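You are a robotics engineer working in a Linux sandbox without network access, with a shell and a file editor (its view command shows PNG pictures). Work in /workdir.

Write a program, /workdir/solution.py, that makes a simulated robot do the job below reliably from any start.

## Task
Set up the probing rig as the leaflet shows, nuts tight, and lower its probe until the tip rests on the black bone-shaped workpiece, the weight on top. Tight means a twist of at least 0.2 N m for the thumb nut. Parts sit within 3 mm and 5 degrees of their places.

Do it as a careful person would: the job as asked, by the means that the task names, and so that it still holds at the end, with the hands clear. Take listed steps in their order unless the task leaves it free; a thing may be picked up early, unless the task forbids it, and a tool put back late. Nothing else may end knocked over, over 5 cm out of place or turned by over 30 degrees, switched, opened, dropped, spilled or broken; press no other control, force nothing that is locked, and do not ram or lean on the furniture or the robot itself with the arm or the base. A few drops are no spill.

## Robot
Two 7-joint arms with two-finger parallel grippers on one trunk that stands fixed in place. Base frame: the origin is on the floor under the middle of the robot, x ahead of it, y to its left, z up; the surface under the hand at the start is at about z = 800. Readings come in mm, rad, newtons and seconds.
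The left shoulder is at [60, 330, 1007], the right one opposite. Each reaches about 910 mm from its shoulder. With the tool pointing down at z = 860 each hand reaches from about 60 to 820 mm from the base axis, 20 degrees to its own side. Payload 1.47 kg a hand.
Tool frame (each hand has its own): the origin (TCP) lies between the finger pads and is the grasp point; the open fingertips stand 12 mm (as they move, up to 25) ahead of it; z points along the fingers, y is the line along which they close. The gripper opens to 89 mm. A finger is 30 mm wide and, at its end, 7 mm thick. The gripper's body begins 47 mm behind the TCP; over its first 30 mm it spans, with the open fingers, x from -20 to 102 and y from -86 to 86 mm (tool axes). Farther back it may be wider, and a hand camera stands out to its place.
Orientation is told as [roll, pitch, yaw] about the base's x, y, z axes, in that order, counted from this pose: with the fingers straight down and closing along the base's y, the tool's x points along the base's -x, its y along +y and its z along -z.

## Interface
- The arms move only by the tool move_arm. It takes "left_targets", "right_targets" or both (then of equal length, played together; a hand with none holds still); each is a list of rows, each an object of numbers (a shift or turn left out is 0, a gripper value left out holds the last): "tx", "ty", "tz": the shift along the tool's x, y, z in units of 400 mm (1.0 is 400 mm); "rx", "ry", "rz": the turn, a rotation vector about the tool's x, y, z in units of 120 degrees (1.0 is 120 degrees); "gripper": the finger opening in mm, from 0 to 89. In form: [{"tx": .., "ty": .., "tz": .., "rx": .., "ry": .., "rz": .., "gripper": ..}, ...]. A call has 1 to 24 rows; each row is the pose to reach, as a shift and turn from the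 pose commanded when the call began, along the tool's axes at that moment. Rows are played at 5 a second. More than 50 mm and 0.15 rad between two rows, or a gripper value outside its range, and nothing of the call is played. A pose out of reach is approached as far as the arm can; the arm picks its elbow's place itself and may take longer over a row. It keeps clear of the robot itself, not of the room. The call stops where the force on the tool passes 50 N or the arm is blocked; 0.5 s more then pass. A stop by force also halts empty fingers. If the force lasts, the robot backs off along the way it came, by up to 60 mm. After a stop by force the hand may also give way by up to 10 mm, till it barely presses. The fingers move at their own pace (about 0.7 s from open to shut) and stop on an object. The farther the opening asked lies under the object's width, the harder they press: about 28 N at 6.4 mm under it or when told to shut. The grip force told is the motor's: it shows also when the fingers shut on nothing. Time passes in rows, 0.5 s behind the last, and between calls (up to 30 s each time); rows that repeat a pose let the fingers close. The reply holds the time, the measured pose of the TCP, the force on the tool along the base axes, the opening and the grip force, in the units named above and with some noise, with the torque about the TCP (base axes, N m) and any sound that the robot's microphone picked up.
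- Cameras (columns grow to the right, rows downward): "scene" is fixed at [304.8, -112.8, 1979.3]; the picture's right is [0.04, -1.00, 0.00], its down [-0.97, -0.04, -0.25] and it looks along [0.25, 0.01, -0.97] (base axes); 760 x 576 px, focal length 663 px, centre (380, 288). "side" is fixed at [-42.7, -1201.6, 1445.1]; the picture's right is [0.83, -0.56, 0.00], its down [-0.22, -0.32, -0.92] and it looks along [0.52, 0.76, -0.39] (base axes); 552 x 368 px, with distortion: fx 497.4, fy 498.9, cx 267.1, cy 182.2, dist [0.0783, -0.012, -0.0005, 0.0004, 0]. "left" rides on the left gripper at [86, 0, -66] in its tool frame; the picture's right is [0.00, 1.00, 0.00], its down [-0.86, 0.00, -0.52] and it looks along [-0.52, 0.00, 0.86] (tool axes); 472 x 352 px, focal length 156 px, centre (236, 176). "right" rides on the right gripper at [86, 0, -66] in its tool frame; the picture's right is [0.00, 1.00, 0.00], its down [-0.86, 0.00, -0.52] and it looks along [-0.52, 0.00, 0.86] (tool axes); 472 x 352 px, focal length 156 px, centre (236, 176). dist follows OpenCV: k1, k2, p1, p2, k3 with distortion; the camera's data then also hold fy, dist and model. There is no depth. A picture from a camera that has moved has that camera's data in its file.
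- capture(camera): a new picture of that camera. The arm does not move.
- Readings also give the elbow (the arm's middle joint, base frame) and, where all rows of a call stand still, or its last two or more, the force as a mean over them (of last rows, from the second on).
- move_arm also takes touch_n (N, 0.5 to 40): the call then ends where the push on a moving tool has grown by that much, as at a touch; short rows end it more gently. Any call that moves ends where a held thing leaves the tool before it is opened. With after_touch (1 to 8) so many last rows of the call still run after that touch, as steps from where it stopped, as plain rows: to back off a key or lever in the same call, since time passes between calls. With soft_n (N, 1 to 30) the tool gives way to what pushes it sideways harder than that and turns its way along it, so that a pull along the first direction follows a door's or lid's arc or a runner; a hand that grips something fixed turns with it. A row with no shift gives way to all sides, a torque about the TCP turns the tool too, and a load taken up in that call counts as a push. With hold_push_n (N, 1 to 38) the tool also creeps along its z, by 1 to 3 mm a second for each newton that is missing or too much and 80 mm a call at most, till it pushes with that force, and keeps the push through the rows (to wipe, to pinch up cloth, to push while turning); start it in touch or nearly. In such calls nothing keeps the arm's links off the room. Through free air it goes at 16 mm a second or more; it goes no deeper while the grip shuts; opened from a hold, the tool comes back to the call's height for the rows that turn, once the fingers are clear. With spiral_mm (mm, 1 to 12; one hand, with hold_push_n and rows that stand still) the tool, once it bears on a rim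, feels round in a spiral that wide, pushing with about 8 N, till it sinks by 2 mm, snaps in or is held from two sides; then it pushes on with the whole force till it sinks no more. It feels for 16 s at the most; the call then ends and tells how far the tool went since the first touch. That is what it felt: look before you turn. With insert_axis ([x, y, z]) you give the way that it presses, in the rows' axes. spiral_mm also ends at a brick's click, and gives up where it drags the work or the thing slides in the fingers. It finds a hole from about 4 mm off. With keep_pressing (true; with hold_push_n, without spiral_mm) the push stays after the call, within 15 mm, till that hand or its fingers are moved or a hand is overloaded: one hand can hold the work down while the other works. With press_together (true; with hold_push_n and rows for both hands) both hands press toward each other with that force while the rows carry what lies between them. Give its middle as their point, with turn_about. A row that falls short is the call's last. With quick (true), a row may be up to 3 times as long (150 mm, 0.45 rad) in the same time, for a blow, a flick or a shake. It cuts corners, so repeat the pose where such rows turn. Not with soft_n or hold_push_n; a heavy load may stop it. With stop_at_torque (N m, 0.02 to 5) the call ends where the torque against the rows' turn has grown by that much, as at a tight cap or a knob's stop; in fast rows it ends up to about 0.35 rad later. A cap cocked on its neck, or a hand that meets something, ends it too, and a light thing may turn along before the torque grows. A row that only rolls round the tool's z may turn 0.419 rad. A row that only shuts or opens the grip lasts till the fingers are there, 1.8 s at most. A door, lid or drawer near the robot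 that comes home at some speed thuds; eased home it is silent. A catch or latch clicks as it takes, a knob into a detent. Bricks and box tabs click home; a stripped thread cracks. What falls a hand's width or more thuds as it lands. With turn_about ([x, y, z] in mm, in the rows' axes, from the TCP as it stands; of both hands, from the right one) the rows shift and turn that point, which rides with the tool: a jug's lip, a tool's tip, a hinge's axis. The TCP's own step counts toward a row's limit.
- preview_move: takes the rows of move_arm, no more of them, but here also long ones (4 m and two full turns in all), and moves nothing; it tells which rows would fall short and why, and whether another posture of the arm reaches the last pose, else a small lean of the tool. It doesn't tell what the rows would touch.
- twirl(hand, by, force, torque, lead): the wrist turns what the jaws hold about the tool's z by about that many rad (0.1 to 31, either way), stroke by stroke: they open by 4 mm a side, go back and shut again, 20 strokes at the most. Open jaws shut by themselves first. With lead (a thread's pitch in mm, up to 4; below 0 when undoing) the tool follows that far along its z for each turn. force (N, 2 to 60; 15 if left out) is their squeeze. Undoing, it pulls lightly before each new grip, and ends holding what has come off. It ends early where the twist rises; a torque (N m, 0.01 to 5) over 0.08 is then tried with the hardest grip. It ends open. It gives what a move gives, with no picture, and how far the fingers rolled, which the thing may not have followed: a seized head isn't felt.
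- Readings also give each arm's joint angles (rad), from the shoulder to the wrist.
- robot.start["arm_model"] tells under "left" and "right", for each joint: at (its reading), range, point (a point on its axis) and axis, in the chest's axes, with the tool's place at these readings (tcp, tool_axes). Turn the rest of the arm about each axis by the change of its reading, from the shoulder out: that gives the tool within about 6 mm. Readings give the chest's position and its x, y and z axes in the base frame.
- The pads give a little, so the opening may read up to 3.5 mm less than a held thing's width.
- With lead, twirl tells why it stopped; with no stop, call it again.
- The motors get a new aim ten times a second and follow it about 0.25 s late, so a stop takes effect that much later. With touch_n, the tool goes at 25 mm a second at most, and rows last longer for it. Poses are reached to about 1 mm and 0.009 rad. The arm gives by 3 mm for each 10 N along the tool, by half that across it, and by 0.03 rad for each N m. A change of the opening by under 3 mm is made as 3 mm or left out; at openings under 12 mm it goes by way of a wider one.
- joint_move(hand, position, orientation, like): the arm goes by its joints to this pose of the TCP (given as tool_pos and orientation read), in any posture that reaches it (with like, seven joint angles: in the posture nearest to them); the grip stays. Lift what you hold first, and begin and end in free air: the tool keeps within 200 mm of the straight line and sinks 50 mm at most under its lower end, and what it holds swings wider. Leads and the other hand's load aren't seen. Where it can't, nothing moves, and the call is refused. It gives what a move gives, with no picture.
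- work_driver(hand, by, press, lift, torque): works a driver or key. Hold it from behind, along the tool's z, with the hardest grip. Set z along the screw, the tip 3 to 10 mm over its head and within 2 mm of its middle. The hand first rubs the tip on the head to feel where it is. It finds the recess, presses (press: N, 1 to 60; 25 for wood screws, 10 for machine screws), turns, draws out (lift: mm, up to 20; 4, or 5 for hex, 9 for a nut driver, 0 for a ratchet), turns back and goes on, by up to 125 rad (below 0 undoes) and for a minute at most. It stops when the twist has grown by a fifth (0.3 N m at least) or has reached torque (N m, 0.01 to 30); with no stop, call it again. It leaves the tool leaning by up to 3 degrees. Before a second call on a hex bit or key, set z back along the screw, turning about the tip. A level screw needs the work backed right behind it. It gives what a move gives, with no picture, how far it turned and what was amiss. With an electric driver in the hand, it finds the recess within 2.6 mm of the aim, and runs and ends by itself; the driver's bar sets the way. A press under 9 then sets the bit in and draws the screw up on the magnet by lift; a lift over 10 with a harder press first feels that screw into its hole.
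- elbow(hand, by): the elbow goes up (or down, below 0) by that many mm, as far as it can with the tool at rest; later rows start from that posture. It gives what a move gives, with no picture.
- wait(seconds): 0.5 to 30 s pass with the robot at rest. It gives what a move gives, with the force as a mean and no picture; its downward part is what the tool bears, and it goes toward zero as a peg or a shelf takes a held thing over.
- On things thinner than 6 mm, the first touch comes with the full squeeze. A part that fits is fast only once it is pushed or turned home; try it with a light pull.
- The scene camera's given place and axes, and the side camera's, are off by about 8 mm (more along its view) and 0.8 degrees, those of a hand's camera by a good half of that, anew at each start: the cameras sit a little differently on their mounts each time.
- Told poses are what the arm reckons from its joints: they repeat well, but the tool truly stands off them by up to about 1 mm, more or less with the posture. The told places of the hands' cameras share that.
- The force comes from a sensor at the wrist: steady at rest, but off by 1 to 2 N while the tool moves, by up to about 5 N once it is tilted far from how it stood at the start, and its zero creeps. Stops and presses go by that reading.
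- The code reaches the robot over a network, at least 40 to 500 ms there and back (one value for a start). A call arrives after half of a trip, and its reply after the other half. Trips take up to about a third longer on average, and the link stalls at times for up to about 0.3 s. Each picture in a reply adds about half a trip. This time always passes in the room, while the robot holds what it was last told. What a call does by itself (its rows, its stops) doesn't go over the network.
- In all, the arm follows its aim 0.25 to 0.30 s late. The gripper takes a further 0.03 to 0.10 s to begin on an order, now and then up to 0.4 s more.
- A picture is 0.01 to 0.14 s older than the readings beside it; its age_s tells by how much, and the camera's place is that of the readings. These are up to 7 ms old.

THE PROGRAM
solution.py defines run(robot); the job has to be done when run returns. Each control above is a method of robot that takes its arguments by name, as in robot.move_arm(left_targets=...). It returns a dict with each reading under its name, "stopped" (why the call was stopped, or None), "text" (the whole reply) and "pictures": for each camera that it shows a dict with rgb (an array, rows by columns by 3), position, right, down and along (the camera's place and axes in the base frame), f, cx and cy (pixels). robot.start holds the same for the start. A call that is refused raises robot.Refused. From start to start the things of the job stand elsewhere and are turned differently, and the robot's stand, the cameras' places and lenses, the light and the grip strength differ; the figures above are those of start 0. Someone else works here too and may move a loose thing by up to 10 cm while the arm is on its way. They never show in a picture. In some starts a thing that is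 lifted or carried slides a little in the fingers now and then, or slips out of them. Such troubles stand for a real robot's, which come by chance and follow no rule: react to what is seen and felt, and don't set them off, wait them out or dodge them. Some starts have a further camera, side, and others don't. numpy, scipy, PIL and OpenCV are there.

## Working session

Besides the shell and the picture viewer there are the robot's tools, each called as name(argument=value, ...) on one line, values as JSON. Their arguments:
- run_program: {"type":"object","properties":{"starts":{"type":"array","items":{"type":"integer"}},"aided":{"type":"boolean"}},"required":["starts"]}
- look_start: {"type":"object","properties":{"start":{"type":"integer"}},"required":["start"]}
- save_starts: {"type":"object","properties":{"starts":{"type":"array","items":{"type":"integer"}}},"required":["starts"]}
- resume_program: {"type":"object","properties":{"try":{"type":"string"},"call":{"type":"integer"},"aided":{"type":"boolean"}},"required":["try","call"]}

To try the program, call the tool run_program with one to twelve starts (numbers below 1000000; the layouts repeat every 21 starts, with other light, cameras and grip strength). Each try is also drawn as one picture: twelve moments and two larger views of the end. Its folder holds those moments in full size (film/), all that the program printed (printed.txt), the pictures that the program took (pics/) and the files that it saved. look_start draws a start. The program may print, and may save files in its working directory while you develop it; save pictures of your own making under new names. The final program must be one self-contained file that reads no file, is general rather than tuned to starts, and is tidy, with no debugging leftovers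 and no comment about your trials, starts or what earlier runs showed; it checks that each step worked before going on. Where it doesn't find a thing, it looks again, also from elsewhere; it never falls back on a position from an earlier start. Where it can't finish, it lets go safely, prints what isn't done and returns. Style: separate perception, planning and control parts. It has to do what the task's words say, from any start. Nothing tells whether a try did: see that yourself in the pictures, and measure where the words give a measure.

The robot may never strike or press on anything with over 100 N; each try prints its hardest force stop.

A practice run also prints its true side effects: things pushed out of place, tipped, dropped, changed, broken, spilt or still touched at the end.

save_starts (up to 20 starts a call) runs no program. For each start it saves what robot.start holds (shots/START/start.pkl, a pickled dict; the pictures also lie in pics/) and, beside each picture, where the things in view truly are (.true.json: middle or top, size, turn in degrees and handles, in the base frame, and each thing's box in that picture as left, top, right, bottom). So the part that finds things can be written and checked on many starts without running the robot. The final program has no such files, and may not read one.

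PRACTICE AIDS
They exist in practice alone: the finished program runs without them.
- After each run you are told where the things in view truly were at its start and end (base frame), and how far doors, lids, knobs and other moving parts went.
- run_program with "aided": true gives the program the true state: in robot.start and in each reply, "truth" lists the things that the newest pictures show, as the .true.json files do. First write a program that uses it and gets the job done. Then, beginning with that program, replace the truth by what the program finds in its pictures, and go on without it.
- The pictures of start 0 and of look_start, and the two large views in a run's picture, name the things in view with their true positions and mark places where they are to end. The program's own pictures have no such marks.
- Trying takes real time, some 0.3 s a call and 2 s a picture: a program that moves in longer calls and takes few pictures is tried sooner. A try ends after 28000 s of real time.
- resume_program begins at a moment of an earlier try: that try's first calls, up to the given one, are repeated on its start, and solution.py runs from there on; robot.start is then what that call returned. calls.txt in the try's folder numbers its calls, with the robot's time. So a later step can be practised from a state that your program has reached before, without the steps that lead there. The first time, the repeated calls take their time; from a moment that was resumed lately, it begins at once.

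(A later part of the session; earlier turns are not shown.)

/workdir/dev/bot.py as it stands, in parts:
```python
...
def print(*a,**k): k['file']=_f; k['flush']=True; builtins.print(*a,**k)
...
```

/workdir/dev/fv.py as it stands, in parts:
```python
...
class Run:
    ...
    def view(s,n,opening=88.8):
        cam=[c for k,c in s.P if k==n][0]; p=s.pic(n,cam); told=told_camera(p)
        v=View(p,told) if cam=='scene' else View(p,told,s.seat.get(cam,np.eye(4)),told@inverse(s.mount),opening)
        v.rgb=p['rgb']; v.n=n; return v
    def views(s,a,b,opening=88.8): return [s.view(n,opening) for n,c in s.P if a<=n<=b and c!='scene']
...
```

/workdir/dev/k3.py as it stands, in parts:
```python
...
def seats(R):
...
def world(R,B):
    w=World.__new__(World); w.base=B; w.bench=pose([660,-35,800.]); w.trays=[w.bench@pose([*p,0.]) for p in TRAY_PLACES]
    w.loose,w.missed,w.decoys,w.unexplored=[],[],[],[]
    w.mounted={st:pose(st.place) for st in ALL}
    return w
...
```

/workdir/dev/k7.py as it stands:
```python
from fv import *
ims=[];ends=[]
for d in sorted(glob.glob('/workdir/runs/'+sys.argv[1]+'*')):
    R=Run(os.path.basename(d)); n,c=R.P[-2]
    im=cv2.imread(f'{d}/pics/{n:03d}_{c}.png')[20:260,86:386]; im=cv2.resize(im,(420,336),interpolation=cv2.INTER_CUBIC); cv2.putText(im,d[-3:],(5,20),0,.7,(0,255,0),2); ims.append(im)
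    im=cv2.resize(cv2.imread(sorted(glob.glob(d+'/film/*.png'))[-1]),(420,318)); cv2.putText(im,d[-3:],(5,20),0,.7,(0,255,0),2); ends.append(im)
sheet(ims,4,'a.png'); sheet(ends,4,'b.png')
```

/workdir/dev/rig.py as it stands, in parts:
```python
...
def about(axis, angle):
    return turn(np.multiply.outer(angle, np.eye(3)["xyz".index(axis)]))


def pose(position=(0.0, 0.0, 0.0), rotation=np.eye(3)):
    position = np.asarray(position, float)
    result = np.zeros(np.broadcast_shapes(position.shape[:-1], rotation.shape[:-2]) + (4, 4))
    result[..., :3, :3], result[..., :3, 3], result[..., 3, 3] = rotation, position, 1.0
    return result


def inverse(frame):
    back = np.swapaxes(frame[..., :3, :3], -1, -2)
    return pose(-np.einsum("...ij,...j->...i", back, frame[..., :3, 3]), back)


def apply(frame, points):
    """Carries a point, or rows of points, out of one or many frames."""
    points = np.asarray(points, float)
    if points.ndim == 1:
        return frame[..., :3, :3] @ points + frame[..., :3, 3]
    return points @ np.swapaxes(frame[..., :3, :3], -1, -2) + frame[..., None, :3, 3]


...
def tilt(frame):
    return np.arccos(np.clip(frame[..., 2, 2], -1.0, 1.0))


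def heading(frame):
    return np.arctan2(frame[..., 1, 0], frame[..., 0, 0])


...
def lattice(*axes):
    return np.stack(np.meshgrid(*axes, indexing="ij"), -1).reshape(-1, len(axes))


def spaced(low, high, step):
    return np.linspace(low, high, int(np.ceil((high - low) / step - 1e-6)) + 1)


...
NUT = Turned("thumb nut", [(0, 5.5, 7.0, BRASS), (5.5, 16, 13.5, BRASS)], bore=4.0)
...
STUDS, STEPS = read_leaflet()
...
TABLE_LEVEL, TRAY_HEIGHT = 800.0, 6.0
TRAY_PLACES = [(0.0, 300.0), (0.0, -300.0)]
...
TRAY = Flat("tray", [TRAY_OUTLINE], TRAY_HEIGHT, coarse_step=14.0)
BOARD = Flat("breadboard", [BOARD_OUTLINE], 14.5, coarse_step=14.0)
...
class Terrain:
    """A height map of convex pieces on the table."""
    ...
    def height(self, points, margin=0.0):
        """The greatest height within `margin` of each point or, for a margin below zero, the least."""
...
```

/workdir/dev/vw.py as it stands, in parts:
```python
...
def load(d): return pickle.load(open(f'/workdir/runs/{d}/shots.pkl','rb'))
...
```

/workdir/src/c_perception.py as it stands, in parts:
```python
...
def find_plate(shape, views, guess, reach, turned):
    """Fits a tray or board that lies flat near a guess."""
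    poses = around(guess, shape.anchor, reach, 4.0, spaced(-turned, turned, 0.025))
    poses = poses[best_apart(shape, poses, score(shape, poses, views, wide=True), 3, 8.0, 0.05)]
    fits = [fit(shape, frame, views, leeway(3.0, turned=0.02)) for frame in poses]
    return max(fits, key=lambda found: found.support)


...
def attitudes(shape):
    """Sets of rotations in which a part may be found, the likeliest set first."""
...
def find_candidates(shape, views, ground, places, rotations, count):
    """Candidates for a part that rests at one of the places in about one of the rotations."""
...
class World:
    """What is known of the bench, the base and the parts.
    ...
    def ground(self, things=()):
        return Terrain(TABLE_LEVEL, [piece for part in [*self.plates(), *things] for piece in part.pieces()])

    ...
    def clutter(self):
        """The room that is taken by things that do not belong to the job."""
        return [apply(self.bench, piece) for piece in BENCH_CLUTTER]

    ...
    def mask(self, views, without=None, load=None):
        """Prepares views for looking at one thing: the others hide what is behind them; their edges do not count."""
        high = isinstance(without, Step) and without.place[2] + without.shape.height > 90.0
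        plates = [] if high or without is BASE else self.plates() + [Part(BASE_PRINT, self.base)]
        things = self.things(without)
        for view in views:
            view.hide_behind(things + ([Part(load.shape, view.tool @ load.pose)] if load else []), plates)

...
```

View /workdir/pics/a.png

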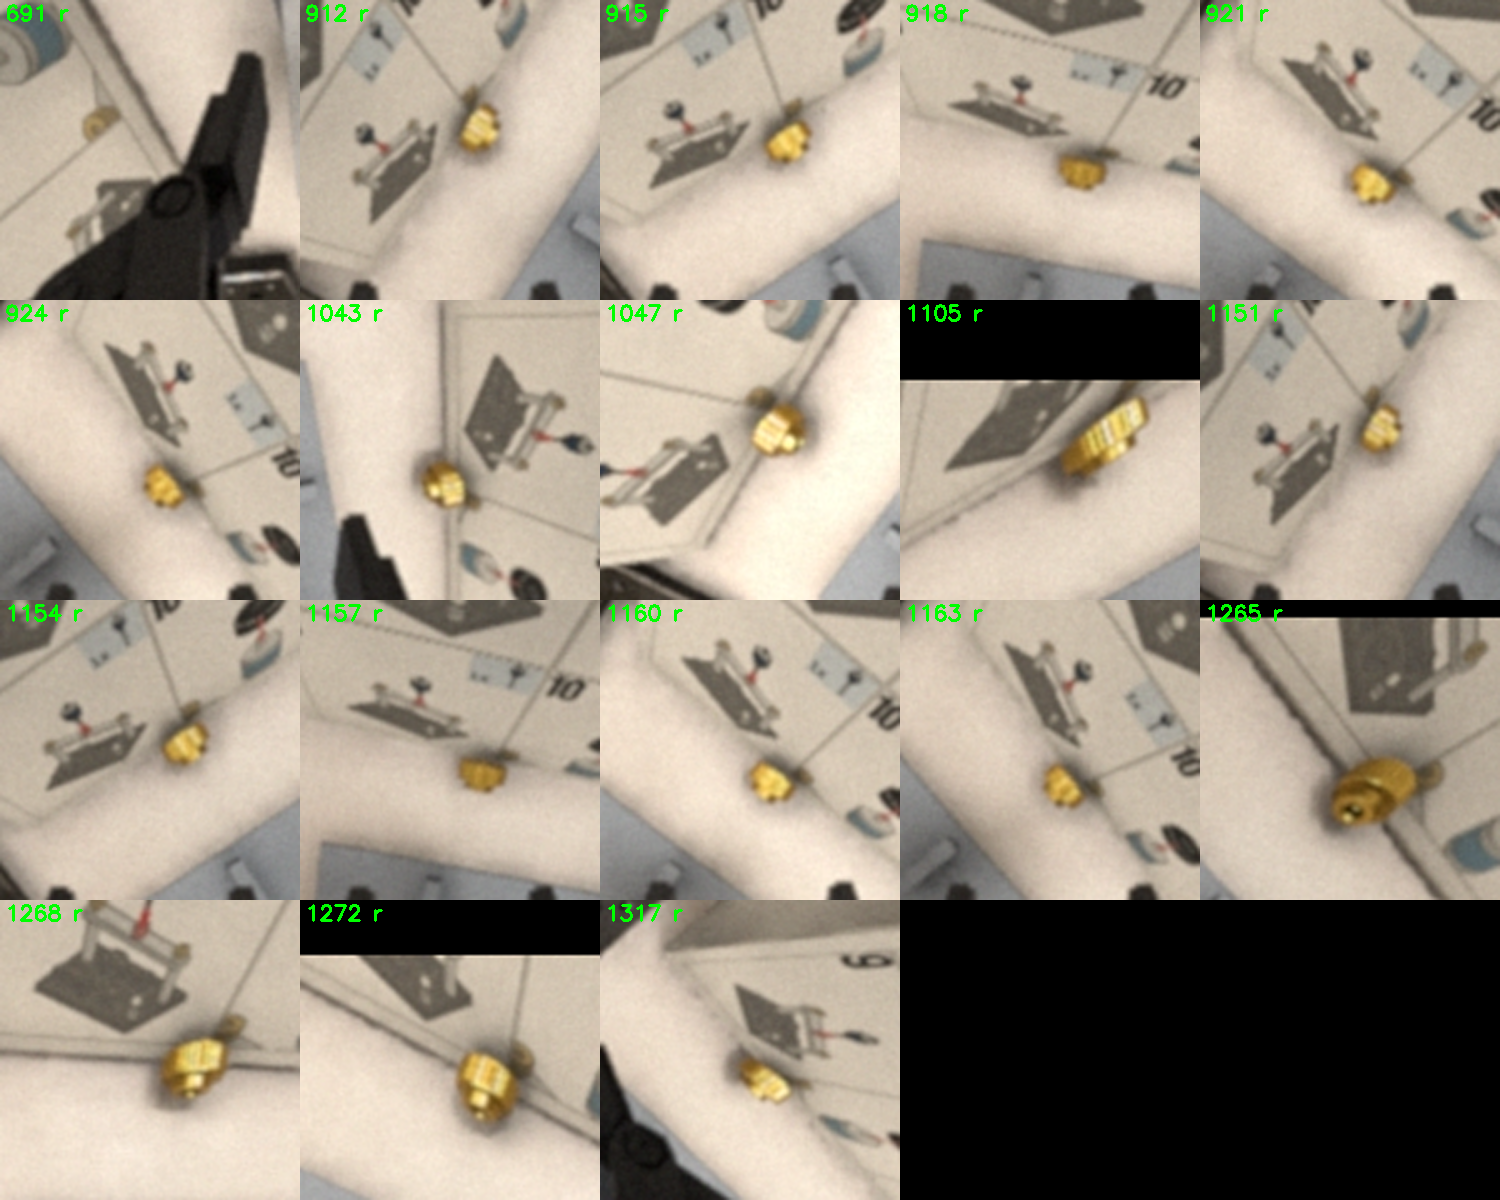

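```bash
cd /workdir/dev && cat > k10.py <<'X'
from k3 import *
R=Run('058_start257'); seats(R)
f='sv/k10.pkl'
if not os.path.exists(f):
    w0=World(R.view(5)); VL=[R.view(n) for n,c in R.P if c=='left' and n>5][:15]
    bench=find_plate(BOARD,VL,w0.bench,45.,.05).pose
    VR=[R.view(n) for n,c in R.P if c=='right' and n>5][:15]
    tr=[find_plate(TRAY,V,w0.bench@pose([*p,0.]),70.,.15).pose for V,p in zip((VL,VR),TRAY_PLACES)]
    pickle.dump((bench,tr),open(f,'wb'))
bench,tr=pickle.load(open(f,'rb'))
def mk():
    w=world(R,pose([536,73,818.],about('z',-np.pi/2))); w.bench=bench; w.trays=tr
    w.mounted={st:pose(st.place) for st in list(STUDS)+STEPS[:13]}
    return w
if __name__=='__main__':
    w=mk(); print('bench',bench[:3,3],np.degrees(heading(bench)),[s.shape.name for s in STEPS[11:15]])
    V=R.views(912,924,40); w.mask(V); g=w.ground(); spot=np.array([740,-190,815.])
    pts=spot+lattice(*[spaced(-60,60,4.)]*2,[0.]); places=np.c_[pts[:,:2],g.height(pts,4.5)]
    foreign=Terrain(TABLE_LEVEL,w.clutter())
    extra=[np.vstack([about('z',np.arange(16)*np.pi/8)@about('y',2.1)])]
    for rot in attitudes(NUT)+extra:
        for p in sorted(find_candidates(NUT,V,g,places,rot,1),key=lambda p:-p.support)[:2]:
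            print(len(rot),p.centre,apply(inverse(bench),p.centre),'tilt %.0f sup %.2f'%(np.degrees(tilt(p.pose)),p.support),p.pose[:3,2],foreign.height(p.centre))
X
python3 k10.py
```

```text
bash: 29476 Killed                     python3 k10.py
```

```bash
cd /workdir && sed -n 1,60p src/d_planning.py; sed -n 300,737p src/d_planning.py
```

```text
# ======================================================================================================================
# Planning
# ======================================================================================================================

# A price, then the room beside and under the fingers, then the room beside and under the rest of the hand.
CLEARANCES = ((3.0, 1.5, 1.2, 6.0, 4.0), (1.0, 3.0, 1.2, 9.0, 7.0), (0.4, 4.5, 1.2, 13.5, 11.0),
              (0.2, 6.0, 1.2, 19.5, 16.0), (0.0, 6.0, 3.0, 19.5, 16.0))
PICK_GAP, RELEASE_GAP, SWAYING_GAP, TIPPING_GAP = 12.0, 9.0, 36.0, 58.0
RESTING_PLACE = np.array([300.0, 480.0, 1080.0])
NEAREST_REACH, EASY_REACH, SCREWING_REACH, FARTHEST_REACH = 300.0, 660.0, 688.0, 900.0
LONGEST_DRAG, WIDE_OPEN, FIRM_LEVER = 46.0, 88.0, 38.0

# A price for a part that has, within some distance of it, something of more than some height.
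CRAMPS = ((2.0, 7.5, 4.0), (1.5, 15.0, 4.0), (0.7, 22.5, 4.0), (0.7, 30.0, 12.0), (1.0, 45.0, 45.0), (0.5, 75.0, 45.0),
          (0.5, 120.0, 60.0))

# Small turns about the tool's x and y, with a price, by which the hand may stand askew for want of a better way.
SQUARE = [(0.0, 0.0, 0.0)]
PICK_SKEWS = SQUARE + [(side * angle, 0.0, 0.7 + 8.0 * angle)
                       for side in (-1, 1) for angle in (0.05, 0.1, 0.2, 0.4, 0.6)]
NUT_SKEWS = SQUARE + [(*(angle * way), 90.0 * angle) for angle in (0.025, 0.05) for way in circle(1.0, count=8)]


class Arm:
    """The kinematics of one arm, worked out for many postures at once."""

    def __init__(self, start, hand):
        model = start["arm_model"][hand]
        chest = pose(start["chest position"], rotation_from_axes(start["chest axes"]))
        self.zero = np.array(model["at"])
        self.low, self.high = np.transpose(model["range"]) + [[0.06], [-0.06]]
        self.low[3] = 0.55
        self.points, self.axes = apply(chest, model["point"]), unit(np.array(model["axis"]) @ chest[:3, :3].T)
        self.tool = chest @ pose(model["tcp"], rotation_from_axes(model["tool_axes"]))
        self.shoulder = self.points[0]
        self.roll_sense = np.sign(self.axes[6] @ self.tool[:3, 2])
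        self.rest = pose(RESTING_PLACE * [1.0, np.sign(self.shoulder[1]), 1.0], tool_rotation(0.0))
        self.pillars = np.array([self.shoulder, chest[:3, 3], self.shoulder, self.rest[:3, 3]])
        self.pillars[2:, 1] *= -1.0
        self.crosses = np.cross(np.eye(3), self.axes[:, None])

    def forward(self, joints):
        """The tool's poses, and a point on each joint's axis with that axis."""
        change = (joints - self.zero)[..., None, None]
        spins = np.eye(3) + np.sin(change) * self.crosses + (1 - np.cos(change)) * (self.crosses @ self.crosses)
        rotation, shift, points, axes = np.tile(np.eye(3), (len(joints), 1, 1)), 0.0, [], []
        for k in range(7):
            points.append(rotation @ self.points[k] + shift)
            axes.append(rotation @ self.axes[k])
            rotation = rotation @ spins[:, k]
            shift = points[k] - rotation @ self.points[k]
        return pose(shift, rotation) @ self.tool, np.stack(points, 1), np.stack(axes, 1)

    def solve(self, tools, near=None):
        """Postures for the tool poses, and how awkward each is (infinite where there is none)."""
        joints = self._guess(tools) if near is None else np.tile(near, (len(tools), 1)) if near.ndim == 1 else near
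        steps = 24 if near is None else 12
        for step in range(steps + 1):
            reached, points, axes = self.forward(joints)
            error = np.c_[(tools[:, :3, 3] - reached[:, :3, 3]) / 300,


class Station:
    """A place where a part rests or is to go, with the cost of each grasp there for each arm.

    `depth` is how far the part has to go straight up to be free, and `gap` how much wider than the part the fingers
    open. Each grasp has a `surcharge` here, and so do tool poses near `shunned` ones."""

    def __init__(self, shape, frame, arms, terrain, depth, gap, skews=SQUARE, surcharge=0.0, shunned=()):
        self.frame, self.arms, self.terrain, self.depth, self.gap = frame, arms, terrain, depth, gap
        self.grasps = grasps = grasps_of(shape)
        skews, self.parts = np.array(skews), same_poses(shape, frame)
        pinches = np.einsum("gij,gj->gi", inverse(grasps.tools)[:, :3], at_height(grasps.pinches, 1.0))
        spins = turn(np.c_[skews[:, :2], np.zeros(len(skews))])
        about_pinches = pose(pinches[:, None] - np.einsum("sij,gj->gsi", spins, pinches), spins)
        self.holds = np.float32(grasps.tools[:, None] @ about_pinches)
        self.prices = np.float32(np.stack([self._first_sift(np.float32(part) @ self.holds, shunned) + skews[:, 2]
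                                           for part in self.parts], 1))
        self.prices += np.reshape(surcharge, (-1, 1, 1)) + 8.0 * (abs(skews[:, 0]) > grasps.most_skews[:, None, None])
        self.floor = self.prices.min((1, 2))
        self.costs = np.full((len(arms), len(grasps.costs)), np.nan)
        self.stances = {}

    def _first_sift(self, tools, shunned):
        """A price for the hand's lean, or infinity where one of its outermost corners would plainly hit something."""
        leans = np.arccos(np.clip(-tools[..., 2, 2], -1.0, 1.0))
        camera_low = np.maximum(-tools[..., 2, 0], 0.0)
        prices = 0.8 * leans + 1.5 * camera_low ** 2 + 2.5 * np.maximum(leans - 0.9, 0.0) * (self.grasps.shape is PROBE)
        prices[(leans > 1.7) | (camera_low > 0.8)] = np.inf
        for width in np.unique(self.grasps.widths):
            chosen = np.isfinite(prices) & (self.grasps.widths == width)[:, None]
            corners = apply(tools[chosen], hand_corners(width, self.gap))
            prices[chosen] += np.where(self.terrain.headroom(corners, 1.5) > 1.2, 0.0, np.inf)
        for tool in shunned:
            prices += 1.5 * ((np.linalg.norm(tools[..., :3, 3] - tool[:3, 3], axis=-1) < 15.0)
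                             & (np.sum(tools[..., :3, :3] * tool[:3, :3], (-1, -2)) > 2.8))
        return prices

    def rate(self, grasps):
        """The costs of these grasps here, for each arm."""
        fresh = grasps[np.isnan(self.costs[0, grasps])]
        self.costs[:, fresh] = np.inf
        rows, parts, skews = np.nonzero(np.isfinite(self.prices[fresh]))
        rows = fresh[rows]
        tools, prices = self.parts[parts] @ self.holds[rows, skews], self.prices[rows, parts, skews]
        for width in np.unique(self.grasps.widths[rows]):
            same = self.grasps.widths[rows] == width
            prices[same] += np.maximum(*(crowding(self.terrain, tools[same], width + gap) for gap in (0.0, self.gap)))
        for number, arm in enumerate(self.arms):
            wrists = tools[:, :3, 3] - 247.0 * tools[:, :3, 2]
            near = np.flatnonzero(np.isfinite(prices) & (np.linalg.norm(wrists - arm.shoulder, axis=1) < 730.0))
            if not len(near):
                continue
            joints, awkward = arm.solve(tools[near])
            awkward = np.maximum(awkward, arm.solve(raised(tools[near], max(self.depth + 8.0, 30.0)), joints)[1])
            awkward[self.terrain.headroom(arm.forearm(joints), 19.5) < 10.0] = np.inf
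            for k, posture, cost in zip(near, joints, prices[near] + 0.5 * awkward):
                if cost < self.costs[number, rows[k]]:
                    self.costs[number, rows[k]] = cost
                    self.stances[number, rows[k]] = Stance(self.parts[parts[k]], tools[k].copy(), posture.copy())
        return self.costs[:, grasps]


@dataclass
class Move:
    """One arm takes a part from one station to another in one grasp."""

    cost: float
    arm: int
    grasp: int
    source: Station
    target: Station

    @property
    def pick(self):
        return self.source.stances[self.arm, self.grasp]

    @property
    def place(self):
        return self.target.stances[self.arm, self.grasp]

    @property
    def width(self):
        return self.source.grasps.widths[self.grasp]

    @property
    def dangling(self):
        return self.source.grasps.dangling[self.grasp]

    @property
    def hold(self):
        """The part's pose in the tool's frame."""
        return inverse(self.source.grasps.tools[self.grasp])

    def placing(self, frame, hold):
        """The tool's pose that sets the part, held as it now is, in a new frame of the target."""
        askew = self.hold @ inverse(self.place.part) @ self.place.tool
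        return frame @ inverse(self.target.frame) @ self.place.part @ inverse(hold) @ askew


def plan_move(source, target, limit=np.inf):
    """The cheapest move between two stations that costs less than `limit`, or None."""
    grasps = source.grasps
    floor = grasps.costs + source.floor + target.floor
    order = np.argsort(floor)
    best = None
    for batch in np.array_split(order, len(order) // 24 + 1):
        batch = batch[floor[batch] + 0.3 < limit]
        if not len(batch):
            break
        batch = batch[np.isfinite(source.rate(batch).min(0))]
        costs = grasps.costs[batch] + source.rate(batch) + target.rate(batch)
        if len(batch) and costs.min() < limit:
            arm, k = np.unravel_index(costs.argmin(), costs.shape)
            limit = costs.min()
            best = Move(limit, int(arm), int(batch[k]), source, target)
    return best


def free_spots(bench, terrain, arms, near, size, count=3):
    """Roomy spots on the table, within easy reach and not far from a point."""
    points = apply(bench, lattice(np.arange(-290.0, 100.0, 15.0), np.arange(-510.0, 560.0, 15.0), [0.0]))
    rooms = np.zeros(len(points))
    for radius in np.arange(12.0, 200.0, 12.0):
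        rings = points[:, None] + at_height(circle(radius, count=int(radius / 2) + 6), 0.0)
        rooms[(rooms == radius - 12.0) & (terrain.height(rings, 7.5).max(1) <= TABLE_LEVEL + 0.5)] = radius
    arm = min(arms, key=lambda one: np.linalg.norm(one.shoulder - near))
    reach = np.linalg.norm((points - arm.shoulder)[:, :2], axis=1)
    costs = (np.abs(reach - 420.0) / 100 + np.linalg.norm(points - near, axis=1) / 250
             - np.minimum(rooms, size + 100.0) / 35)
    costs[(rooms < size + 15.0) | (reach < 230.0)] = np.inf
    spots = []
    while len(spots) < count and np.isfinite(costs.min()):
        spots.append(points[costs.argmin()])
        costs[np.linalg.norm(points - spots[-1], axis=1) < 110.0] = np.inf
    return spots


def rest_stations(shape, spots, arms, terrain, lying):
    """Stations where a part can be stood or laid on the table.

    A flat part is laid down by leaning it past its balance, so that it falls on its face as the fingers open wide.
    One that is already level may also be held with the fingertips a little below it."""
    gap, rotations = RELEASE_GAP, np.eye(3)[None]
    if not shape.round:
        spots = [spot + (0.0 if lying else 4.0) * UP for spot in spots]
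        rotations = about("z", np.arange(4 if shape.reversible else 8) * np.pi / 4)
        if lying:
            slope = np.arctan2(shape.breadth, shape.height) - 0.25
            gap, rotations = TIPPING_GAP, np.vstack([rotations @ about("x", side * slope) for side in (-1.0, 1.0)])
    elif lying:
        rotations = about("z", np.arange(6 if shape.reversible else 12) * np.pi / 6) @ about("y", np.pi / 2)
    if not spots or shape in ((ROUND, WEIGHT) if lying else (PROBE,)):
        return []
    return [Station(shape, frame, arms, terrain, 0.0, gap)
            for frame in resting_poses(shape, np.array(spots), rotations)]


def plan_transfer(source, goal, rests):
    """The first move on the cheapest way to the goal: straight there, or by way of one or two rests on the table.

    `rests(lying)` gives the stations at which the part can be stood or laid down."""
    rest_price, dear = 3.0, 14.0
    best = plan_move(source, goal, dear)
    limit = best.cost if best else 3 * dear
    onward = {}
    for lying in (False, True)[:1 + source.grasps.shape.round]:
        if limit < (rest_price + 2.5) * (1 + lying) and not (lying and not onward):
            break
        standing = dict(onward)
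        for rest in rests(lying):
            first = plan_move(source, rest, min(dear, limit - rest_price - 1.0))
            if lying and first is None:
                continue
            ways = [(goal, 0.0)] + [(station, cost + rest_price) for station, cost in standing.items()]
            onward[rest] = np.inf
            for station, cost in ways:
                move = plan_move(rest, station, min(dear, onward[rest] - cost, limit - cost - rest_price))
                onward[rest] = move.cost + cost if move else onward[rest]
            if first and first.cost + rest_price + onward[rest] < limit:
                best, limit = first, first.cost + rest_price + onward[rest]
    return best


def handles(part):
    """The pieces by which a part can be drawn along: a short one as a whole, a long one by either end."""
    if part.shape is not BRIDGE:
        return [Part(part.shape, part.pose)]
    return [Part(BRIDGE_END, part.pose @ pose([side * (BRIDGE.size - BRIDGE_END.size), 0.0, 0.0])) for side in (-1, 1)]


def ways_out(part, world, terrain, arms, snags):
    """Straight shifts that are open to a part, each with a cost for how far it then still is from lying free.

    `snags` are places where it could not be grasped. An end is swung only a little, lest it lever things aside."""
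    cell, half = 4.0, 70
    shifts = lattice(*[np.arange(-half, half + 1) * cell] * 2, [0.0])
    skin = part.skin[np.argsort(part.skin[:, 2])[:int(0.6 * len(part.skin))]]
    skins, centres = np.float32(skin[::len(skin) // 80 + 1] + shifts[:, None]), part.centre + shifts
    overlaps = -terrain.headroom(skins, -3.0).reshape(2 * half + 1, -1)
    border = 50.0 + part.shape.size / 2
    brink = ~world.on_table(centres, border) & world.on_table(part.centre, border)
    shut = (overlaps > max(overlaps[half, half], 0.0) + 1.5) | brink.reshape(overlaps.shape)
    reaches = np.min([apart(centres, arm.shoulder) for arm in arms], 0)
    cramped = np.maximum(np.maximum(reaches - EASY_REACH, NEAREST_REACH - reaches), 0.0) / 30
    for price, margin, height in CRAMPS:
        cramped += price * (terrain.height(skins, margin).max(1) > terrain.height(centres) + height)
    for snag in snags:
        cramped += 1.5 * np.exp(-(apart(centres, snag) / 50.0) ** 2)
    cramped = remaining = np.float32(np.where(shut, 99.0, cramped.reshape(shut.shape)))
    for _ in range(2 * half):
        by_neighbour = cv2.erode(remaining, np.ones((3, 3))) + 0.012 * cell
        remaining = np.where(shut, remaining, np.minimum(remaining, by_neighbour))
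    lengths = np.arange(1, half // 2) * cell
    rays = circle(1.0, count=24)[:, None] * lengths[:, None]
    cells = tuple(np.moveaxis(np.int32(np.rint(rays / cell)) + half, -1, 0))
    costs = np.minimum(cramped, remaining + 0.5)[cells] + 0.003 * lengths
    usable = (np.cumsum(shut[cells], 1) == 0) & (np.arange(len(lengths)) % 3 == 0) & (lengths > 10.0)
    if part.shape is BRIDGE_END:
        usable &= np.abs(rays @ np.cross(UP, part.pose[:3, 0])[:2]) < 38.0
    return at_height(rays[usable], 0.0), costs[usable]


def pressing_poses(part, seed, count=2500):
    """Tool poses at which the shut fingertips lie on top of a part, with a price for leaning or being off centre."""
    random, skin = np.random.default_rng(seed), part.skin
    leans = at_height(random.normal(size=(count, 2)) * random.uniform(0.0, 0.6, (count, 1)), 0.0)
    rotations = turn(leans) @ tool_rotation(random.uniform(0.0, 2 * np.pi, count))
    top = skin[skin[:, 2] > skin[:, 2].max() - 1.0]
    middle = top.mean(0)
    places = middle + (random.choice(top, count) - middle) * random.uniform(0.0, 0.7, (count, 1))
    tools = pose(places + random.normal(size=(count, 3)) * 6.0 - finger_reach(0.0) * rotations[:, :, 2], rotations)
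    tips = apply(tools, at_height(lattice(spaced(-15.0, 15.0, 3.0), [-6.0, 0.0, 6.0]), finger_reach(0.0)))
    rooms = tips[..., 2] - np.minimum(*(Terrain(0.0, pieces).height(tips) for pieces in ([top], part.pieces())))
    bearing = rooms < rooms.min(1, keepdims=True) + 0.7
    off_middle = apart(np.einsum("nk,nkj->nj", bearing, tips) / bearing.sum(1, keepdims=True), middle)
    prices = off_middle / min(part.shape.size, 40.0) + 0.8 * np.linalg.norm(leans, axis=1) + 0.3 / bearing.sum(1)
    return raised(tools, -rooms.min(1)), np.where(rooms.min(1) < 50.0, prices, np.inf)


def swept_skin(load, opening):
    """Points on a held part, in the tool's frame, in every pose to which it may swing."""
    if not load.dangling:
        return load.skin[::3]
    twists = np.outer(-np.sign(load.centre[0]) * np.arange(0.0, 1.9, 0.3), [0.0, 0.0, 0.0, 0.0, 1.0, 0.0])
    return apply(twisted(np.eye(4), twists, [0.0, 0.0, finger_reach(opening) - 5.0]), load.skin[::9]).reshape(-1, 3)


def laying_arc(tool, load):
    """Tool poses that lead down to a pose round a dangling part's far end, which lays it flat however it hangs."""
    span = (apply(tool, load.centre) - tool[:3, 3]) * [1.0, 1.0, 0.0]
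    span += load.shape.size * unit(span)
    angles = np.linspace(np.pi / 2, 0.25, 5)[:, None]
    return shifted(tool, (1.0 - np.cos(angles)) * span + np.sin(angles) * np.linalg.norm(span) * UP)


def dab_targets(tool, load):
    """Tool poses round the likeliest one, from which a held part's foot may find its opening.

    A long part's foot is most likely off because it has swung between the pads, so the tool swings the other way."""
    if load.shape is not PROBE:
        return shifted(tool, at_height(np.vstack([[0.0, 0.0], circle(1.3, count=6), circle(2.6, count=10)]), 0.0))
    offsets = np.array([(4.0 * along + 2.0 * (across % 2), 3.3 * across)
                        for along in range(-3, 4) for across in (0, -1, 1)])
    offsets = offsets[np.argsort(np.linalg.norm(offsets / [5.0, 2.0], axis=1))]
    twists = np.c_[np.outer(offsets[:, 1], tool[:3, 1]), np.outer(offsets[:, 0] / PROBE.anchor[2], tool[:3, 1])]
    return twisted(tool, twists, apply(tool, load.centre))


def righting(shape, leaning, upright, closing):
    """The motion that takes a leaning part upright once pads have squared it along their `closing` direction."""
    head, axis = apply(leaning, shape.anchor), leaning[:3, 2]
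    shift = (apply(upright, shape.anchor) - head) * [1.0, 1.0, 0.0]
    shift, axis = (vector - (vector @ closing) * closing for vector in (shift, axis))
    return twisted(np.eye(4), np.r_[shift, turn_vector(swing(unit(axis), UP))], head)


class Planner:
    """Chooses which part to take next, with which arm and how."""

    def __init__(self, world, arms):
        self.world, self.arms, self.shunned, self.snags = world, arms, [], []

    def next_move(self, step):
        """The part to move next for a step, a move for it if it can be grasped, and whether that move mounts it."""
        world = self.world
        in_the_way = world.in_the_way(step)
        parts = sorted(world.at_hand(step.shape),
                       key=lambda part: (part not in in_the_way, abs(part.pose[2, 2]) < 0.95, -part.support))
        blockers = [other for other in in_the_way if other.shape is not step.shape]
        if not blockers:
            for part in parts:
                if not world.lying_over(part) and (way := self._towards(step, part, world.terrain(part))):
                    return part, *way
            blockers = [other for part in parts for other in world.lying_over(part)]
            blockers += [part for part in parts if not part.shape.round and tilt(part.pose) > 0.8]
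        stuck = []
        for other in blockers or self._crowding_out(step, parts):
            if move := self.clearing(other):
                return other, move, False
            stuck.append(other)
        return (stuck or parts)[0], None, False

    def nudging(self, part):
        """How to draw a part that cannot be grasped towards more room, with the shut fingertips on top of it.

        Gives the arm's number, its stance at the start, and the shift."""
        self.snags += handles(part)
        _, best = min((self._drawing(part, handle) for handle in handles(part)), key=lambda way: way[0])
        if best is None:
            raise Setback(f"there is no way to take the {part.shape.name}", part.centre)
        return best

    def _drawing(self, part, handle):
        """The cost of the best way to draw a part by a handle, and that way or None."""
        terrain, whole = self.world.terrain(part), self.world.terrain()
        snags = [old.centre for old in self.snags if old.shape is handle.shape]
        shifts, shift_prices = ways_out(handle, self.world, terrain, self.arms, snags)
        tools, prices = pressing_poses(handle, len(self.snags))
        prices += crowding(whole, raised(tools, 4.0), 0.0)
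        free = np.argsort(prices)[:min(np.isfinite(prices).sum(), 900)]
        tools, prices, best, limit = tools[free], prices[free], None, np.inf
        for number, arm in enumerate(self.arms if len(tools) else ()):
            joints, awkward = arm.solve(tools)
            awkward = np.maximum(awkward, arm.solve(raised(tools, 35.0), joints)[1])
            starts = np.where(whole.headroom(arm.forearm(joints), 19.5) > 10.0, prices + 0.3 * awkward, np.inf)
            for price, shift in sorted(zip(shift_prices, shifts), key=lambda pair: pair[0]):
                left = np.argsort(starts)[:min(np.sum(starts + price < limit), 80)]
                if not len(left):
                    break
                path = np.outer(spaced(0.0, 1.0, 12.0 / np.linalg.norm(shift))[1:], shift)
                crowded = np.max([crowding(terrain, shifted(tools[left], way), 0.0) for way in path], 0)
                costs = starts[left] + price + 0.5 * crowded
                if costs.min() < limit:
                    costs += 0.1 * arm.solve(shifted(tools[left], shift + 35.0 * UP), joints[left])[1]
                if costs.min() < limit:
                    limit, k = costs.min(), left[costs.argmin()]
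                    best = number, Stance(part.pose, tools[k], joints[k]), shift
        return limit, best

    def cut_short(self, move):
        """The move changed so that the held part goes to a rest on the table, or else back to where it came from."""
        shape = move.source.grasps.shape
        rests = self._rests(Part(shape, move.source.frame), self.world.terrain())
        for lying in (False, True):
            costs = {rest: rest.rate(np.array([move.grasp]))[move.arm, 0] for rest in rests(lying)}
            if costs and np.isfinite(min(costs.values())):
                return Move(move.cost, move.arm, move.grasp, move.source, min(costs, key=costs.get))
        return Move(move.cost, move.arm, move.grasp, move.source, move.source)

    def on_the_spot(self, step, slanting=False):
        """A move that tells how to hold a step's part in its place, or `slanting` as it now leans there.

        A nut has to be held along its axis."""
        frame = self.world.base @ self.world.mounted[step] if slanting else self.world.goal(step)
        gap, skews = (RELEASE_GAP, NUT_SKEWS) if step.thread else (SWAYING_GAP, SQUARE)
        barred = np.where(grasps_of(step.shape).axial | (not step.thread), 0.0, np.inf)
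        seat = Station(step.shape, frame, self.arms, self.world.terrain(step), 0.0, gap, skews, barred, self.shunned)
        if (move := plan_move(seat, seat)) is None:
            raise Setback(f"there is no way to take the {step.shape.name} in its place")
        return move

    def clearing(self, part):
        """A move that sets a part aside, or None."""
        terrain = self.world.terrain(part)
        rests = self._rests(part, terrain)
        for source, lying in itertools.product(self._sources(part, terrain), (False, True)):
            if moves := [move for rest in rests(lying) if (move := plan_move(source, rest))]:
                return min(moves, key=lambda move: move.cost)
        return None

    def drawing_near(self, allowance):
        """How to drag the base by a stud that is too far off for its nut to be turned, or None.

        Gives the arm's number, its stance with one open finger behind the stud, and the pull."""
        world, terrain = self.world, self.world.terrain()
        ways = [(number, foot, (arm.shoulder - foot) * [1.0, 1.0, 0.0])
                for foot in (world.goal(stud)[:3, 3] for stud in STUDS) for number, arm in enumerate(self.arms)]
        number, foot, way = max((min(pair, key=lambda one: np.linalg.norm(one[2])) for pair in (ways[:2], ways[2:])),
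                                key=lambda one: np.linalg.norm(one[2]))
        excess = np.linalg.norm(way) - SCREWING_REACH
        if excess < 0.0 or allowance < 8.0:
            return None
        turns, sides, skews, heights = lattice(np.arange(-0.75, 0.8, 0.15), [-1.0, 1.0], [0.0, 0.06, 0.12, 0.2],
                                               np.arange(62.0, 104.0, 8.0)).T
        directions = about("z", turns) @ unit(way)
        lengths = np.minimum((excess + 14.0) / np.cos(turns), allowance)
        rotations = (turn(np.cross(directions, UP) * -skews[:, None])
                     @ tool_rotation(np.arctan2(directions[:, 1], directions[:, 0]) + sides * np.pi / 2))
        slack = 7.0 + skews * (STUD_HEIGHT - heights)
        ahead = WIDE_OPEN / 2 - STUD.radius - slack
        tools = pose(foot + np.outer(heights, UP) + directions * ahead[:, None], rotations)
        joints, awkward = self.arms[number].solve(tools)
        costs = (crowding(terrain, tools, WIDE_OPEN) + 0.3 * awkward + 3.0 * skews + 0.04 * heights + np.abs(turns)
                 + 0.3 * np.maximum(excess - lengths * np.cos(turns), 0.0))
        costs += self.arms[number].solve(raised(tools, STUD_HEIGHT + 25.0 - heights), joints)[1] * 0.3
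        rims = apply(world.base, at_height(walk(BASE_OUTLINE, 5.0)[0], 0.0)) + (directions * lengths[:, None])[:, None]
        plates = [plate for plate in world.plates() if plate.shape is not BASE]
        for price, parts in ((0.5, plates), (0.15, world.loose)):
            beside = Terrain(0.0, [piece for part in parts for piece in part.pieces()])
            costs += price * np.sum(beside.height(rims, 3.0) > 0.0, 1)
        best = np.argmin(costs)
        if not np.isfinite(costs[best]):
            return None
        return number, Stance(world.base, tools[best], joints[best]), directions[best] * (lengths + slack)[best]

    def _crowding_out(self, step, parts):
        """The loose parts without which one of the given parts could be brought to the step's place."""
        world = self.world
        for part, other in itertools.product(parts, world.loose):
            nearness = min(apart(other.centre, point) for point in (part.centre, world.goal(step)[:3, 3]))
            if (other is not part and nearness < part.shape.size + other.shape.size + 90.0
                    and self._towards(step, part, world.terrain(part, other))):
                yield other

    def _towards(self, step, part, terrain):
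        goal, rests = self._goal(step, terrain), self._rests(part, terrain)
        for source in self._sources(part, terrain):
            if move := plan_transfer(source, goal, rests):
                return move, move.target is goal
        return None

    def _sources(self, part, terrain):
        depth = max(0.0, -terrain.headroom(part.skin, 9.0))
        for skews in (SQUARE, PICK_SKEWS):
            yield Station(part.shape, part.pose, self.arms, terrain, depth, PICK_GAP, skews, shunned=self.shunned)

    def _goal(self, step, terrain):
        grasps = grasps_of(step.shape)
        surcharge = np.where(grasps.dangling, np.inf, (step.thread > 0.0) & ~grasps.axial)
        return Station(step.shape, self.world.goal(step), self.arms, terrain, step.stroke, RELEASE_GAP,
                       surcharge=surcharge, shunned=self.shunned)

    def _rests(self, part, terrain):
        spots = functools.cache(lambda: free_spots(self.world.bench, terrain, self.arms, part.centre, part.shape.size))
        return functools.cache(lambda lying: rest_stations(part.shape, spots(), self.arms, terrain, lying))
```

```bash
cd /workdir; cmp solution.py dev/solution_057.py && echo same; wc -l solution.py; grep -nE "open\(|pickle|np\.load|imread|imwrite|truth" solution.py | head; cd dev; timeout 60 python3 k7.py 058; ls -la pics/a.png pics/b.png
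```

```text
same
3025 solution.py
323:        return points, tangents, lengths * self._open(points, eye), places, areas * self._open(places, eye), tones
325:    def _open(self, points, eye):
ls: cannot access 'pics/a.png': No such file or directory
ls: cannot access 'pics/b.png': No such file or directory
```

```bash
cd /workdir/dev; cat k7.py; ls -la /workdir/pics 2>/dev/null | head; ls /workdir
```

```text
from fv import *
ims=[];ends=[]
for d in sorted(glob.glob('/workdir/runs/'+sys.argv[1]+'*')):
    R=Run(os.path.basename(d)); n,c=R.P[-2]
    im=cv2.imread(f'{d}/pics/{n:03d}_{c}.png')[20:260,86:386]; im=cv2.resize(im,(420,336),interpolation=cv2.INTER_CUBIC); cv2.putText(im,d[-3:],(5,20),0,.7,(0,255,0),2); ims.append(im)
    im=cv2.resize(cv2.imread(sorted(glob.glob(d+'/film/*.png'))[-1]),(420,318)); cv2.putText(im,d[-3:],(5,20),0,.7,(0,255,0),2); ends.append(im)
sheet(ims,4,'a.png'); sheet(ends,4,'b.png')
total 24248
drwxr-xr-x  2 agent agent    4096 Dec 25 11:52 .
drwxr-xr-x 22 agent agent    4096 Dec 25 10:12 ..
-rw-r--r--  1 agent agent 2062599 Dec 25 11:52 a.png
-rw-r--r--  1 agent agent 1511177 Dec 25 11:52 b.png
-rw-r--r--  1 agent agent 5130128 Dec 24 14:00 baseortho.npy
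-rw-r--r--  1 agent agent 1414006 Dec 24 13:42 leaf.png
-rw-r--r--  1 agent agent 2642916 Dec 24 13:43 m0.png
-rw-r--r--  1 agent agent 2608353 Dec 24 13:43 m1.png
-rw-r--r--  1 agent agent 2732857 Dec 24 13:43 m2.png
build.py
cfg.json
dev
lg.py
mem.txt
mont.py
pics
runs
shots
solution.py
src
src_old_1
src_old_10
src_old_11
src_old_12
src_old_13
src_old_14
src_old_2
src_old_3
src_old_4
src_old_5
src_old_6
src_old_7
src_old_8
src_old_9
start0
summ.py
```

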